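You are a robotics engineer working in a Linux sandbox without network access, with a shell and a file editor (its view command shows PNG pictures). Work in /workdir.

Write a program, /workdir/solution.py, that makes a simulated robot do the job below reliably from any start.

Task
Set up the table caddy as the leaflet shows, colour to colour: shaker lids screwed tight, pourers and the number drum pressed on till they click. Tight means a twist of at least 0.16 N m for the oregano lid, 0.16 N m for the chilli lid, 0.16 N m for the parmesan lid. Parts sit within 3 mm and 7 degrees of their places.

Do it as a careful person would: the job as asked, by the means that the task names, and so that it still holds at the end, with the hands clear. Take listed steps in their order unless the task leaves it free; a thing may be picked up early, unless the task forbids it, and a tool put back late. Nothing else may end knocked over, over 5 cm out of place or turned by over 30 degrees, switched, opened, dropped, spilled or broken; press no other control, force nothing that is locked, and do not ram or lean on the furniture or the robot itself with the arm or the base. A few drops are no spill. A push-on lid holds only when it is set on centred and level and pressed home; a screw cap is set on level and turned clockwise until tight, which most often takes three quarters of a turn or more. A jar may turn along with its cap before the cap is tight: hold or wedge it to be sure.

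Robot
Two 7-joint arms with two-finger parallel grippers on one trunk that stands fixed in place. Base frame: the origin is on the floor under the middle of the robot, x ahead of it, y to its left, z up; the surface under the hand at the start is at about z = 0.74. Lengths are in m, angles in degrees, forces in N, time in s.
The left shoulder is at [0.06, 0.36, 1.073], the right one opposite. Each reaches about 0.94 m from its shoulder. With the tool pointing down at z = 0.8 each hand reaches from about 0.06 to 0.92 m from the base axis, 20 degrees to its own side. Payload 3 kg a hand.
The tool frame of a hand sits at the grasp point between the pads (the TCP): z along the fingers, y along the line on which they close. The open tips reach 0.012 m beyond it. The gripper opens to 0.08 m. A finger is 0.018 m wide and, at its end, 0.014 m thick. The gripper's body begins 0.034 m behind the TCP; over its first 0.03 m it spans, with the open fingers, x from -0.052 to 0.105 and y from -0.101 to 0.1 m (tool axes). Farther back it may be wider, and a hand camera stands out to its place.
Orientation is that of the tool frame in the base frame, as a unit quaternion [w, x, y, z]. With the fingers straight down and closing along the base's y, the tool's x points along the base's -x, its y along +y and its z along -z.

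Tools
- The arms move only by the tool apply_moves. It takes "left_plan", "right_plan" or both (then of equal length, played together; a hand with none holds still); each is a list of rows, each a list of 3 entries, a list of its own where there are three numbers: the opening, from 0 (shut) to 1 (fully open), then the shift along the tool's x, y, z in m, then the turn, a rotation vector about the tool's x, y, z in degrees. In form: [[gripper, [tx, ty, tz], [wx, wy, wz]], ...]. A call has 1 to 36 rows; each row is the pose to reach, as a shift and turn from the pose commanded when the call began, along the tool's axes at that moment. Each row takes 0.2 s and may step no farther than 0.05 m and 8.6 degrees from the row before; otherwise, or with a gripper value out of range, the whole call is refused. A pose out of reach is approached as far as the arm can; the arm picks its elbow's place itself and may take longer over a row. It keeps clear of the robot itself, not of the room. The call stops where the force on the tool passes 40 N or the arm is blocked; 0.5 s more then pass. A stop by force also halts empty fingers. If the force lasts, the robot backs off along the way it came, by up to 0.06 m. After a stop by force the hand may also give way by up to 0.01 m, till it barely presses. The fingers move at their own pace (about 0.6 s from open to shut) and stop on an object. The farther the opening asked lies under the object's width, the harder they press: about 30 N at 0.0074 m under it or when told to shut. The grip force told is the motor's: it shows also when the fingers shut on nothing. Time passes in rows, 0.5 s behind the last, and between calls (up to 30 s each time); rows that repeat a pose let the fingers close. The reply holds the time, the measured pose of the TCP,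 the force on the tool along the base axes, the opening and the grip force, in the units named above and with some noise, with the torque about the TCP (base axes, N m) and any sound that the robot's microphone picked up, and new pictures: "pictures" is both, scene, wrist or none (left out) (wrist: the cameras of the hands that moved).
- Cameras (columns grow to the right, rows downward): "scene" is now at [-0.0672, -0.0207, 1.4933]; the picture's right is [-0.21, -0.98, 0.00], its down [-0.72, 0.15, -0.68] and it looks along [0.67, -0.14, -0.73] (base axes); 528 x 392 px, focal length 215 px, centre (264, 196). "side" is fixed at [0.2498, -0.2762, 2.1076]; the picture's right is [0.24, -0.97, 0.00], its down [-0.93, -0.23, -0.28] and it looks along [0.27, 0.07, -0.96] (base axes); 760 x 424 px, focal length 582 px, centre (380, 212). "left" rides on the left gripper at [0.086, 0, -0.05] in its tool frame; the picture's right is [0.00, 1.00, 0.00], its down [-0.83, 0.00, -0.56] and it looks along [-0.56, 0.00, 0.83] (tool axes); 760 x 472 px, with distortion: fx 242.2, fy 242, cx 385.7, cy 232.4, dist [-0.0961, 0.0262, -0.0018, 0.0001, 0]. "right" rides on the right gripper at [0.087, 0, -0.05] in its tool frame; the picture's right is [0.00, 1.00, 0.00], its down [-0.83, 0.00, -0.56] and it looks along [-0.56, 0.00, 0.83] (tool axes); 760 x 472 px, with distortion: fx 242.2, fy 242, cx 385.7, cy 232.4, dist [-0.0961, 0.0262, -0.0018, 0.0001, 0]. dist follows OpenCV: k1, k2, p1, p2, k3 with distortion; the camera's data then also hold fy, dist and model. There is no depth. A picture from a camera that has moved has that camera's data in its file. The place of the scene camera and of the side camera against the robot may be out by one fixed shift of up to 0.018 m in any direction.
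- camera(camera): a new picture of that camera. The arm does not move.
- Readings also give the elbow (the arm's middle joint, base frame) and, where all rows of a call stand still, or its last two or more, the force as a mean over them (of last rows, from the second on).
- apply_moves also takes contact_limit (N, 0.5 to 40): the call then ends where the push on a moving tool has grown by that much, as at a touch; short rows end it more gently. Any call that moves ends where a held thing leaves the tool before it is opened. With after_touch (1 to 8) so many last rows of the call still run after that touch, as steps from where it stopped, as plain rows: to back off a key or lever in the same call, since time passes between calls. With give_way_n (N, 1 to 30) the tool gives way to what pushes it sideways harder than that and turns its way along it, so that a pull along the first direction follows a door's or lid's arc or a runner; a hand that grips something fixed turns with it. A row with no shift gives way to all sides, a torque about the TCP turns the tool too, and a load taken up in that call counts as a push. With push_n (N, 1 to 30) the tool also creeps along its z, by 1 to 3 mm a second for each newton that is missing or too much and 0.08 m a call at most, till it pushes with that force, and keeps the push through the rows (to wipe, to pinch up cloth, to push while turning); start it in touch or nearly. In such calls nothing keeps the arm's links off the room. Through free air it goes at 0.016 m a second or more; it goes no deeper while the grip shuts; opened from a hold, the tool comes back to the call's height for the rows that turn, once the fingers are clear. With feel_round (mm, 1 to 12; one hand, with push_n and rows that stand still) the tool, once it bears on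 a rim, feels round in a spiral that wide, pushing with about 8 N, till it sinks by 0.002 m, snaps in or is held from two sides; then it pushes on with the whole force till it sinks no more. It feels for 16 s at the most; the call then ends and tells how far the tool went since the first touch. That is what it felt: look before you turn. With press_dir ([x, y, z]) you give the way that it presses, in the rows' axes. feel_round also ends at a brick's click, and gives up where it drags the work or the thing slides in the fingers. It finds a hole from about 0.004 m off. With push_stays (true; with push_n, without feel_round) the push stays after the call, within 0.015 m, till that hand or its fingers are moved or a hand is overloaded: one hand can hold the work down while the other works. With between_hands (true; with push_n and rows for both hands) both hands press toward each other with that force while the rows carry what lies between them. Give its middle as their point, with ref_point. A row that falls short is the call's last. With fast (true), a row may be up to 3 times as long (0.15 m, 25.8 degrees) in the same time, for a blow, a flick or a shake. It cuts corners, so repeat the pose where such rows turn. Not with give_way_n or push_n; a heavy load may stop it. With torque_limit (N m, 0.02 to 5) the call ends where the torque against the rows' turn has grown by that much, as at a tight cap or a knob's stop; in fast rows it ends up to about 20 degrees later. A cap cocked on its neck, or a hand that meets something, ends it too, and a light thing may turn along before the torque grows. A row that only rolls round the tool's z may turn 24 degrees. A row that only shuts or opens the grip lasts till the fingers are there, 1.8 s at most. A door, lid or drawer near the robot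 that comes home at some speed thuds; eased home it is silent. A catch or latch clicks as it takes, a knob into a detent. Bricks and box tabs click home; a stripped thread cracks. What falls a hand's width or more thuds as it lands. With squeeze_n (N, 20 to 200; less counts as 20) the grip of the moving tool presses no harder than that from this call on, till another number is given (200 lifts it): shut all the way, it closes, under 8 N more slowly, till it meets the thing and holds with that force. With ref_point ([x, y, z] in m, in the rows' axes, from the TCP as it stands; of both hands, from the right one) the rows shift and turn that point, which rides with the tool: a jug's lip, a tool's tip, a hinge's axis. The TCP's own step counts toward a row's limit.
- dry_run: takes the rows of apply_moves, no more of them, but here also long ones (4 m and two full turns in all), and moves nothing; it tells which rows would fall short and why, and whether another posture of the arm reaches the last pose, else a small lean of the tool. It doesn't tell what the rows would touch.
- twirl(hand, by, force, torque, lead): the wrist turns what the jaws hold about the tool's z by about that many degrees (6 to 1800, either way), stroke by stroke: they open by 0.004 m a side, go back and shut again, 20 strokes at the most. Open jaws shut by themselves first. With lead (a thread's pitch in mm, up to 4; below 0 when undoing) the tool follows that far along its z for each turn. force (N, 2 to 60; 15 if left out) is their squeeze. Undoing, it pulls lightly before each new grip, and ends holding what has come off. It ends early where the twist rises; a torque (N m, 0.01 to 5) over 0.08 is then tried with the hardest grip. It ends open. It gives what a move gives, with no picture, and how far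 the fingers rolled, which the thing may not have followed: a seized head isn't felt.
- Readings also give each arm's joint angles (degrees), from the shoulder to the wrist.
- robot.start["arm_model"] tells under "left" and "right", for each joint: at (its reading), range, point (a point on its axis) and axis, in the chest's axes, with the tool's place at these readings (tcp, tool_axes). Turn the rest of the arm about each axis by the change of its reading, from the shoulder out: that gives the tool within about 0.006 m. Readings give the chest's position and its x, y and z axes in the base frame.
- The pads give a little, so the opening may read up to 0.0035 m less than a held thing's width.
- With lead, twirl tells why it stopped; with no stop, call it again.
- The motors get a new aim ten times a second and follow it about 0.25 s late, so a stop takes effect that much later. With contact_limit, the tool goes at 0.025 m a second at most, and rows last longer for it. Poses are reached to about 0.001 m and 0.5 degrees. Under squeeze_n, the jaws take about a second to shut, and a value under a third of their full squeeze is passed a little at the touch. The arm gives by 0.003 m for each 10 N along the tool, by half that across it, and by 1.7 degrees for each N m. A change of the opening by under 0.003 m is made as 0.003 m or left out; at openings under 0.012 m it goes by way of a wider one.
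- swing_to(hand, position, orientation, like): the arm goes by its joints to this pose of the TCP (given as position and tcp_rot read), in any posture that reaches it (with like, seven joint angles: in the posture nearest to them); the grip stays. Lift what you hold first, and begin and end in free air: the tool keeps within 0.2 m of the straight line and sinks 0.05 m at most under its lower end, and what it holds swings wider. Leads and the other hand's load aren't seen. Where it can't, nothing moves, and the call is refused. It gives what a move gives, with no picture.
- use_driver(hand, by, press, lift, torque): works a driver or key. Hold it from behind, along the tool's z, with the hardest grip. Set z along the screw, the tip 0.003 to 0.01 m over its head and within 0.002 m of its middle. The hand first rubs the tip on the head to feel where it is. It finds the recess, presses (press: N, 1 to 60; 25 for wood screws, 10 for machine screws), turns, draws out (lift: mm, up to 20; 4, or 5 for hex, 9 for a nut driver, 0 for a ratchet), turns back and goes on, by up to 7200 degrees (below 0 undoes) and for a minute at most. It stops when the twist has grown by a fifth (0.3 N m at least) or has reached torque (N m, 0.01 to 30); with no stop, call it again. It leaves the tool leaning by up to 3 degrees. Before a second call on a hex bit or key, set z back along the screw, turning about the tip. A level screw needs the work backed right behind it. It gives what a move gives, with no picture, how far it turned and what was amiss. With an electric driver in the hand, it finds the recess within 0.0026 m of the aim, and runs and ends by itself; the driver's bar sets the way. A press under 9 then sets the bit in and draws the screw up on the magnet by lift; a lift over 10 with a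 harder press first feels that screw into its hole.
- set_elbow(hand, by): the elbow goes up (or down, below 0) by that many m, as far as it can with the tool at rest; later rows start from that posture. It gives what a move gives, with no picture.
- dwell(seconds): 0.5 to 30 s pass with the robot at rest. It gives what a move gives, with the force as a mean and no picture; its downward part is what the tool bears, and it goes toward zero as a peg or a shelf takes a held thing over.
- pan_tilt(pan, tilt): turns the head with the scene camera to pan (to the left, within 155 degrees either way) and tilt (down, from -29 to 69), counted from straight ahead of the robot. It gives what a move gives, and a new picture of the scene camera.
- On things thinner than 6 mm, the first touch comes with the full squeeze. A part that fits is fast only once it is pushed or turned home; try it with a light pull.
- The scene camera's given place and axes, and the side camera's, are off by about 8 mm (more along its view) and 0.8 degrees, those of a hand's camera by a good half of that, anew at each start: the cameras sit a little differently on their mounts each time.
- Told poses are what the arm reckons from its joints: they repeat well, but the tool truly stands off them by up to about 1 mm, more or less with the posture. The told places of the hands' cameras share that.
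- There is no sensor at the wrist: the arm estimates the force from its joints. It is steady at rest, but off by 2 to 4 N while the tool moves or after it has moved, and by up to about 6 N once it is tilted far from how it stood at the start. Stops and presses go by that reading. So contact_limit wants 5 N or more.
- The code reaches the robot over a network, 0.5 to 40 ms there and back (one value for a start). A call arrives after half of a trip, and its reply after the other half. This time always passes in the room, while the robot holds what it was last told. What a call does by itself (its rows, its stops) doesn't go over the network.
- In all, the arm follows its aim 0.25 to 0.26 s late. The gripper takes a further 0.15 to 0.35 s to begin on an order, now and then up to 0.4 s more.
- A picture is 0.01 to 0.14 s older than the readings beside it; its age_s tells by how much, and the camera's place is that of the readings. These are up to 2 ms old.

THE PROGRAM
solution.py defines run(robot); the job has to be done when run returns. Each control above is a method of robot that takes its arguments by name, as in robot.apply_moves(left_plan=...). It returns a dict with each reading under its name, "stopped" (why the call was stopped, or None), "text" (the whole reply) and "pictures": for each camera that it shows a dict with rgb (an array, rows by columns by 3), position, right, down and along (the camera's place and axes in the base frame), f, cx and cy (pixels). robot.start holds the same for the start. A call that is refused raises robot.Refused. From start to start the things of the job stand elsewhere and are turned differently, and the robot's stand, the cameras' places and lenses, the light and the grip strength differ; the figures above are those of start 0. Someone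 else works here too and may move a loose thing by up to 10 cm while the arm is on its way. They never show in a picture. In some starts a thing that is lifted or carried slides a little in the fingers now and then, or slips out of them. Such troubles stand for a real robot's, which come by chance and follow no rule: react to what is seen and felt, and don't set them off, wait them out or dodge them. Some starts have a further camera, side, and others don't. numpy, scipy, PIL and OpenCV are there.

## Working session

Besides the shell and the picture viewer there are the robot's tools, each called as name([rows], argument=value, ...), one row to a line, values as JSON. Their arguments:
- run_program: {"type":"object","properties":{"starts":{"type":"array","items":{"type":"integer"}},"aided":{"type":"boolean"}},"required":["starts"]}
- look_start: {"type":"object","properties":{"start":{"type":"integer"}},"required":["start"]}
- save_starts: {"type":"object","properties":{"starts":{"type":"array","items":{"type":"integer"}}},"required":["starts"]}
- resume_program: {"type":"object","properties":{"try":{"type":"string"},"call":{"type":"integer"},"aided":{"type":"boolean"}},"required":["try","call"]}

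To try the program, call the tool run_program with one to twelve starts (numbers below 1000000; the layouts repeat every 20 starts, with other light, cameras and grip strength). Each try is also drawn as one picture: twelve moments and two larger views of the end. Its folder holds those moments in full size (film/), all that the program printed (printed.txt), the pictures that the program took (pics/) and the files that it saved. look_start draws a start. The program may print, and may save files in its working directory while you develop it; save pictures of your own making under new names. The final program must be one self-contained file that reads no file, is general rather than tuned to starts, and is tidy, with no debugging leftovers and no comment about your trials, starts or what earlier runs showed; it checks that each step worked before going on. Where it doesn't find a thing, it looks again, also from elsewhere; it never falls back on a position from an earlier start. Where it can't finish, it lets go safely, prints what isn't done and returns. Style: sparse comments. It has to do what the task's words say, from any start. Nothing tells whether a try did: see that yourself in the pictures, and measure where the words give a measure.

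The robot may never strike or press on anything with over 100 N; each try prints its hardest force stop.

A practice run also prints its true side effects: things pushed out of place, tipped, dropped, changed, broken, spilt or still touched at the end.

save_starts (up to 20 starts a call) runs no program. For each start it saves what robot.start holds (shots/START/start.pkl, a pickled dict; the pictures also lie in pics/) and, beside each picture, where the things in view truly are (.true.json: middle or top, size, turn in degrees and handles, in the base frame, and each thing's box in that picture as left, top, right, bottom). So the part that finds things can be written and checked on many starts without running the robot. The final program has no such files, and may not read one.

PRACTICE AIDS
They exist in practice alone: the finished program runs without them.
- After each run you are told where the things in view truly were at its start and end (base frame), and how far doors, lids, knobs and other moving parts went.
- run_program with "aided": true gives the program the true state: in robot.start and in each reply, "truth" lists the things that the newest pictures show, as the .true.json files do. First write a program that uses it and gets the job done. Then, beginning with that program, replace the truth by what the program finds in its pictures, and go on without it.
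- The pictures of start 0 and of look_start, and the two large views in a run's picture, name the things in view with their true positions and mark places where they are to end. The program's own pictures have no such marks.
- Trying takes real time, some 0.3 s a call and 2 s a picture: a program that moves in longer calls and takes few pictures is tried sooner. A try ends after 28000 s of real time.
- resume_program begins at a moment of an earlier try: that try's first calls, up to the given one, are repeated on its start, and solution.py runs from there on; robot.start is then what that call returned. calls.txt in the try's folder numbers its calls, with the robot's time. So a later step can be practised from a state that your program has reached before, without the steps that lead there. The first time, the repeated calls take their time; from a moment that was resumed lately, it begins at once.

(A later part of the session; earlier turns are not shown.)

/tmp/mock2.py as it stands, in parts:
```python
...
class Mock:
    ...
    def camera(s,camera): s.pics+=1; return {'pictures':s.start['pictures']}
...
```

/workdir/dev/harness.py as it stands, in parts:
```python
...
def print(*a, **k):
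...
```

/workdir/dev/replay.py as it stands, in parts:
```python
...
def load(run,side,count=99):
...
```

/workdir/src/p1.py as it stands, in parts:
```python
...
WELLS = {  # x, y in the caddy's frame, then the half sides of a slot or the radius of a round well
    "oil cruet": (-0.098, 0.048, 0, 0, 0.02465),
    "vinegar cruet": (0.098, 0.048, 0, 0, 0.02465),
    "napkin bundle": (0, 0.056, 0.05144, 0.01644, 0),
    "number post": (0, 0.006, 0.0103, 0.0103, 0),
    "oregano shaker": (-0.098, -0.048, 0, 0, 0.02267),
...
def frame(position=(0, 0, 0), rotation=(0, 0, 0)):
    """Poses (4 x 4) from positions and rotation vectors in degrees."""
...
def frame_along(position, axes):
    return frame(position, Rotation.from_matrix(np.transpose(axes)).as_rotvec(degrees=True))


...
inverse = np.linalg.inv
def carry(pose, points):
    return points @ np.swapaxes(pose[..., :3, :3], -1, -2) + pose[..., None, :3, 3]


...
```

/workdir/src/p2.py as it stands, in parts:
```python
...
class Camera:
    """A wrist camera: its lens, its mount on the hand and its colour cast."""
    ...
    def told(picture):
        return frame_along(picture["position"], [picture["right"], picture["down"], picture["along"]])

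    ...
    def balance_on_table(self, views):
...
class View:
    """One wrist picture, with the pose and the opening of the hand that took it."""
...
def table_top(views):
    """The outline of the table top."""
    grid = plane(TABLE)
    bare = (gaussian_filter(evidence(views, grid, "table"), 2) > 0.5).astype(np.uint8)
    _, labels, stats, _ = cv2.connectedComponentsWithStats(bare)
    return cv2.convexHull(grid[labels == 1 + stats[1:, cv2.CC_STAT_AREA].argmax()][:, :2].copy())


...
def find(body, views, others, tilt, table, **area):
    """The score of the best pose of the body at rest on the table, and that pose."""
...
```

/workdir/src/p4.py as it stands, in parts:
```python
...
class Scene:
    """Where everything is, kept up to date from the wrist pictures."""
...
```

View /workdir/v/a.png

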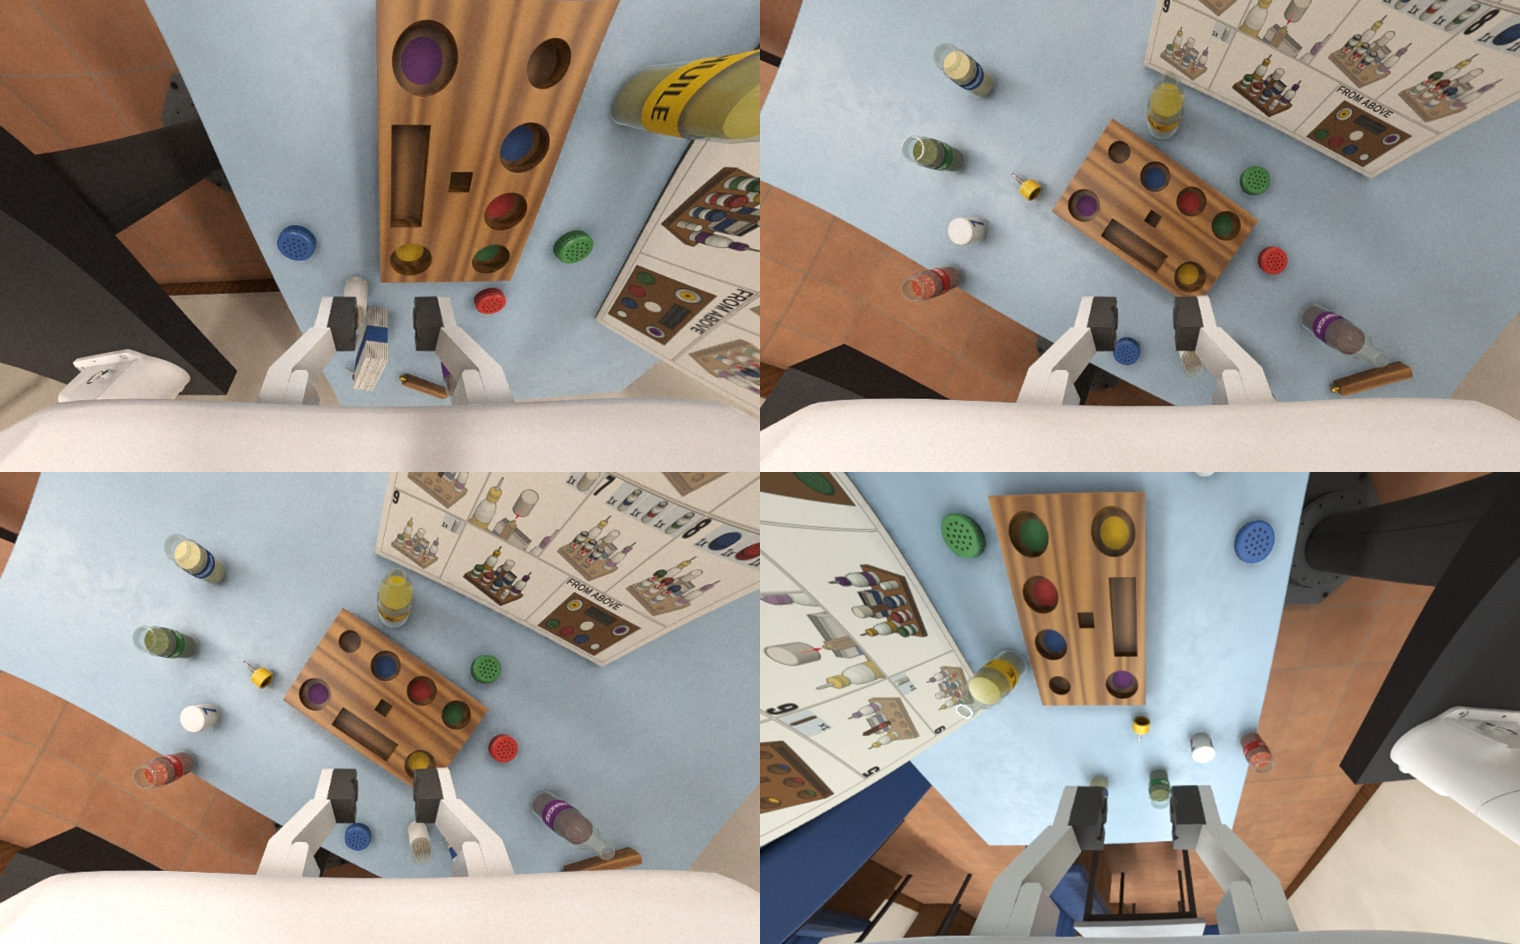

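```bash
cd /workdir; cat > /tmp/t5.py <<'E'
import sys; sys.argv=['x']
exec(open('/workdir/dev/lg.py').read())
d='runs/040_start171/pics/'
cams={}
def view(n):
    pic=json.load(open(d+n+'.json')); pic['rgb']=np.array(Image.open(d+n+'.png').convert('RGB'))
    side=n.split('_')[1]
    mount=frame_along((0.087,0,-0.05),[(0,1,0),(-.829,0,-.559),(-.559,0,.829)])
    hand=Camera.told(pic)@inverse(mount)
    cam=cams.setdefault(side,Camera(pic,hand))
    return View(cam,pic,hand[:3,3],.026)
wide=[view(n) for n in ('022_left','024_left','027_left')]; wide[0].camera.balance_on_table(wide)
wr=[view(n) for n in ('003_right','006_right','008_right')]; wr[0].camera.balance_on_table(wr)
sc=Scene(); sc.table=table_top(wide+wr)
for n in ('029_left','039_left','069_left','075_left','077_left','082_right','094_left','096_left'):
    v=view(n); s,p=find(sc.caddy,[v],[],0,sc.table)
    print(n,round(s,2),None if p is None else (p[:2,3],round(np.degrees(np.arctan2(p[1,0],p[0,0])),1)))
E
python3 /tmp/t5.py
```

```text
029_left 0.47 (array([0.7  , 0.047]), np.float64(85.7))
039_left 0 None
069_left 0.42 (array([0.7  , 0.053]), np.float64(84.4))
075_left 0.58 (array([0.735, 0.052]), np.float64(85.1))
077_left 0.53 (array([0.736, 0.051]), np.float64(85.6))
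082_right 0.83 (array([0.739, 0.045]), np.float64(85.5))
094_left 0.57 (array([0.691, 0.05 ]), np.float64(96.6))
096_left 0.31 (array([0.673, 0.031]), np.float64(113.6))
```

```bash
cd /workdir; cat > dev/judge_text.py <<'E'
"""Rows: start, caddy x y yaw, then x y of oil, vinegar, oregano, chilli, parmesan, dispenser, bundle, post, bundle yaw, post yaw."""
import sys; path=sys.argv[1]; sys.argv=['x']
exec(open('/workdir/dev/lg.py').read())
names=['oil cruet','vinegar cruet','oregano shaker','chilli shaker','parmesan shaker','toothpick dispenser','napkin bundle','number post']
for row in np.loadtxt(path):
    c=frame((row[1]/1e3,row[2]/1e3,0),(0,0,row[3]))
    d=[np.linalg.norm(carry(c,np.array([[*WELLS[n][:2],0]]))[0,:2]*1e3-row[4+2*k:6+2*k]) for k,n in enumerate(names)]
    print(int(row[0]),f'worst {max(d):.1f} mm',names[int(np.argmax(d))],'bundle turn',(row[20]-row[3]+90)%180-90,'post turn',(row[21]-row[3]+45)%90-45)
E
cat > /tmp/e040.txt <<'E'
166 580 -109 -96 637 -18 617 -212 541 -6 535 -70 529 -137 522 -201 634 -115 586 -110 84 -6
167 669 -40 -90 718 58 717 -137 620 59 622 -6 621 -72 621 -137 725 -39 675 -39 -90 0
168 552 -52 -90 600 46 599 -150 503 47 504 -19 504 -85 505 -150 608 -50 558 -52 -90 0
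169 678 42 -178 779 -3 583 -8 775 94 710 92 644 90 579 88 680 -12 679 36 2 -88
170 664 36 -107 740 115 681 -72 647 145 627 83 608 20 589 -44 718 20 670 34 73 -17
171 697 42 97 662 -60 639 134 757 -49 749 16 741 81 734 146 642 36 691 41 97 97
172 552 51 -90 599 148 600 -48 504 150 504 85 504 18 502 -47 608 50 558 50 89 0
173 598 -20 -164 706 -39 517 -94 678 53 617 36 553 18 490 -1 614 -73 600 -26 16 -74
174 559 -152 -91 609 -54 606 -252 513 -53 513 -119 511 -185 510 -250 615 -153 566 -152 89 -1
175 588 -62 -78 613 44 655 -149 519 24 535 -40 547 -104 561 -168 643 -49 594 -61 102 12
176 678 -49 64 593 -116 679 60 678 -158 706 -99 735 -40 765 18 628 -25 673 -47 -116 -116
177 569 -3 -89 616 95 618 -101 519 95 519 30 522 -36 522 -101 625 -2 575 -3 -89 0
E
python3 dev/judge_text.py /tmp/e040.txt; python3 - <<'E'
import cv2,numpy as np,glob
ims=[]
for s in (166,170,173,176):
    f=sorted(glob.glob(f'/workdir/runs/040_start{s}/pics/*.png'),key=lambda x:int(x.split('/')[-1].split('_')[0]))[-1]
    ims.append(cv2.resize(cv2.imread(f)[70:330,200:580],None,fx=2,fy=2,interpolation=cv2.INTER_CUBIC))
cv2.imwrite('/workdir/v/a.png',np.vstack([np.hstack(ims[:2]),np.hstack(ims[2:])]))
E
```

```text
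166 worst 1.7 mm oil cruet bundle turn 0.0 post turn 0.0
167 worst 1.4 mm oregano shaker bundle turn 0.0 post turn 0.0
168 worst 2.0 mm napkin bundle bundle turn 0.0 post turn 0.0
169 worst 2.0 mm napkin bundle bundle turn 0.0 post turn 0.0
170 worst 1.6 mm oil cruet bundle turn 0.0 post turn 0.0
171 worst 1.7 mm vinegar cruet bundle turn 0.0 post turn 0.0
172 worst 2.0 mm toothpick dispenser bundle turn -1.0 post turn 0.0
173 worst 1.0 mm napkin bundle bundle turn 0.0 post turn 0.0
174 worst 1.6 mm chilli shaker bundle turn 0.0 post turn 0.0
175 worst 1.7 mm oregano shaker bundle turn 0.0 post turn 0.0
176 worst 1.2 mm vinegar cruet bundle turn 0.0 post turn 0.0
177 worst 1.7 mm chilli shaker bundle turn 0.0 post turn -1.0
```

View /workdir/v/a.png

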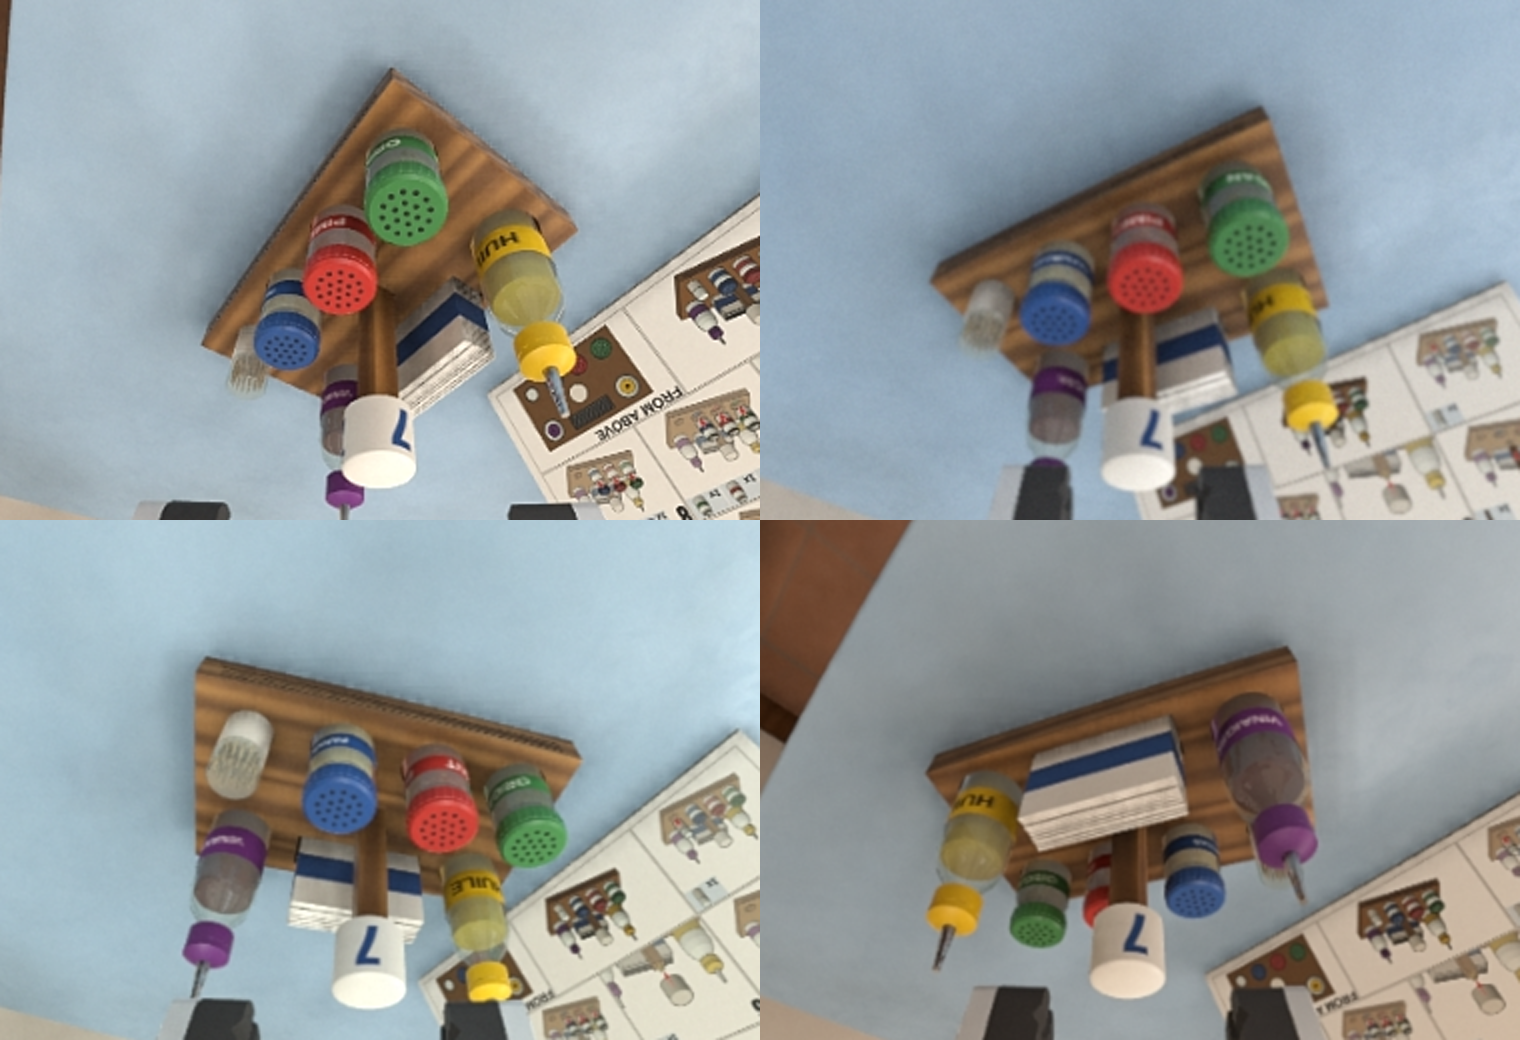

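```bash
cd /workdir && wc solution.py && md5sum solution.py && grep -n "def \|^class " solution.py | head -150 && ls && cat dev/judge_text.py | head -60
```

```text
 1935 11569 98762 solution.py
d70986cd84712edd3537a9a832cb16a1  solution.py
37:def frame(position=(0, 0, 0), rotation=(0, 0, 0)):
48:def frame_along(position, axes):
52:def up(height):
56:def spin(degrees):
60:def pitch(degrees):
64:def tool(heading, lean):
72:def carry(pose, points):
76:def steps_of(pose):
81:def unit(vectors):
85:def tilt_of(pose):
89:def ramp(value, low, high):
93:def contour(a, b, r, spacing):
108:def box_points(low, high, spacing):
114:class Solid(namedtuple("Solid", "low high r a b side ends", defaults=(0, 0, 0, None, None))):
117:    def gap(self, points, overhang=False):
124:    def corners(self):
131:    def skin(self):
136:    def marks(self, spacing):
148:    def outline(self, eye):
177:class Body:
183:    def __init__(self, name, solids, turns=0, tilts=(0,)):
194:    def loose(self):
197:    def stance(self, tilt):
202:    def tipped(self, tilt):
207:    def centre(self):
210:    def altitude(self):
214:    def gap(self, points):
218:    def marks(self):
222:    def surround(self, pose):
236:    def outline(self, eye):
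243:class Caddy(Body):
244:    def __init__(self, parts):
249:    def empty(self):
252:    def marks(self):
263:    def outline(self, eye):
273:class Leaflet(Body):
276:    def __init__(self):
281:    def marks(self):
287:def finger_pieces(opening, spacing):
298:def tip_depth(lean):
315:class Part(Body):
322:    def __init__(self, name, solids, width, base=None, seat=0, entry=DECK - WELL_FLOOR, **traits):
331:    def allow(self, heights, leans, offsets=(0,), best=10, cost=0, width=None):
344:    def allow_fallen(self, *heights):
348:    def allow_skewed(self):
361:def make_parts():
414:def classify(rgb, balance):
434:class Camera:
437:    def __init__(self, picture, hand):
445:    def told(picture):
448:    def pixels(self, local):
457:    def balance_on_table(self, views):
470:class View:
473:    def __init__(self, camera, picture, position, opening):
483:    def pose(self):
486:    def project(self, points):
489:    def lookup(self, points):
495:    def tint(self, points, tints):
499:    def hide(self, bodies):
517:class Matcher:
520:    def __init__(self, body, views, rest=None):
528:    def rate(self, poses):
544:    def search(self, pose, spread, pivot=None, rounds=4, count=200):
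556:    def settle(self, pose):
564:def plane(height, centre=(0.58, -0.05), reach=(0.4, 0.75)):
569:def evidence(views, grid, tint):
579:def table_top(views):
587:def inside(outline, spot):
591:def find(body, views, others, tilt, table, **area):
625:def trace(body, pose, view, reach):
662:def align(body, pose, views, sigma, pivot=None, reaches=(6, 3, 2), mount=None):
672:    def placed(state):
680:    def misses(state):
711:class Trouble(Exception):
715:def angle_about(axes, start, end):
720:def line(start, end, step=0.045, turn=8):
728:class Chain:
731:    def __init__(self, start, side):
739:    def forward(self, joints):
752:    def links(self, joints):
759:    def guess(self, poses):
770:    def solve(self, poses, joints=None, rounds=20):
788:    def margins(self, joints):
792:    def strain(self, joints):
796:class Arm:
799:    def __init__(self, robot, side):
811:    def station(self):
814:    def note(self, reply):
823:    def follow(self, poses, opening=None, **options):
837:    def move(self, pose, opening=None, step=0.045, hold=1, **options):
845:    def rise(self, height, **options):
848:    def push(self, poses, force):
853:    def rub(self, start, end, force):
864:    def set_fingers(self, opening):
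867:    def holds_load(self):
870:    def swing(self, station, splits=3):
887:    def look(self):
901:def hand_points(opening):
905:def blocked_by(body):
910:def least_cost(holds):
914:class Planner:
917:    def __init__(self, arms, bodies):
921:    def note_mishap(self):
925:    def gaps(self, points, skip=(), far=0.03):
943:    def least_gap(self, points, skip=(), far=0.03):
946:    def crowding(self, poses, opening, part):
960:    def in_the_way(self, arm, station, opening, part):
966:    def arm_gaps(self, arm, joints, part):
976:    def postures(self, arm, poses, costs, part=None):
995:    def holds(self, part, pose, play):
1011:    def pair(self, part, starts, ends):
1025:    def free_poses(self, part, table, tilt, shun=None):
1042:    def routable(self, part, plans):
1050:    def transfer(self, part, goal, table):
1073:    def aside(self, part, table, shun):
1083:    def hand_over(self, giver, taker, table):
1104:    def stroke(self, lid):
1122:    def rehearse(self, pose):
1131:    def shortest_stroke(self, pose):
1135:    def hemmed_in(self, pose):
1145:    def caddy_move(self):
1165:    def outline_of(self, arm, load, grasp):
1170:    def passable(self, arm, start, end, load, grasp, slack):
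1187:    def bridge(self, arm, start, end, load, grasp, slack, splits):
1205:    def route(self, arm, start, end, load=None, grasp=None, above=0.06):
1219:    def detour(self, arm, end, above):
1241:class Scene:
1244:    def __init__(self):
1250:    def others(self, body):
1253:    def seek(self, body, views, **area):
1258:    def find_caddy(self, views):
1276:    def find_leaflet(self, views):
1286:    def find_parts(self, views):
1293:    def goal(self, part):
1296:    def shift(self, body, pose):
1303:    def mask(self, body, views):
1314:    def measure(self, body, views, sigma, **options):
1320:    def calibrate(self, views):
1327:    def confirm(self, part, views, least_sight=0.4):
1342:    def confirm_around(self, part, views):
1348:    def shows(self, part, views):
1353:    def track_caddy(self, views):
1366:    def track_base(self, part, views):
1378:    def load_in_view(self, arm, view, guess, reaches):
1384:    def track_load(self, arm, view):
1411:class Outdated(Trouble):
1415:def probes(part):
1422:class Job:
1423:    def __init__(self, robot):
1432:    def travel(self, arm, end, above=0.06):
cal
dev
exp1.py
lib0.py
pics
runs
shots
solution.py
src
src_bak_020
src_bak_024
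src_bak_026
src_bak_028
src_bak_030
src_bak_034
src_shove
start0
v
"""Rows: start, caddy x y yaw, then x y of oil, vinegar, oregano, chilli, parmesan, dispenser, bundle, post, bundle yaw, post yaw."""
import sys; path=sys.argv[1]; sys.argv=['x']
exec(open('/workdir/dev/lg.py').read())
names=['oil cruet','vinegar cruet','oregano shaker','chilli shaker','parmesan shaker','toothpick dispenser','napkin bundle','number post']
for row in np.loadtxt(path):
    c=frame((row[1]/1e3,row[2]/1e3,0),(0,0,row[3]))
    d=[np.linalg.norm(carry(c,np.array([[*WELLS[n][:2],0]]))[0,:2]*1e3-row[4+2*k:6+2*k]) for k,n in enumerate(names)]
    print(int(row[0]),f'worst {max(d):.1f} mm',names[int(np.argmax(d))],'bundle turn',(row[20]-row[3]+90)%180-90,'post turn',(row[21]-row[3]+45)%90-45)
```

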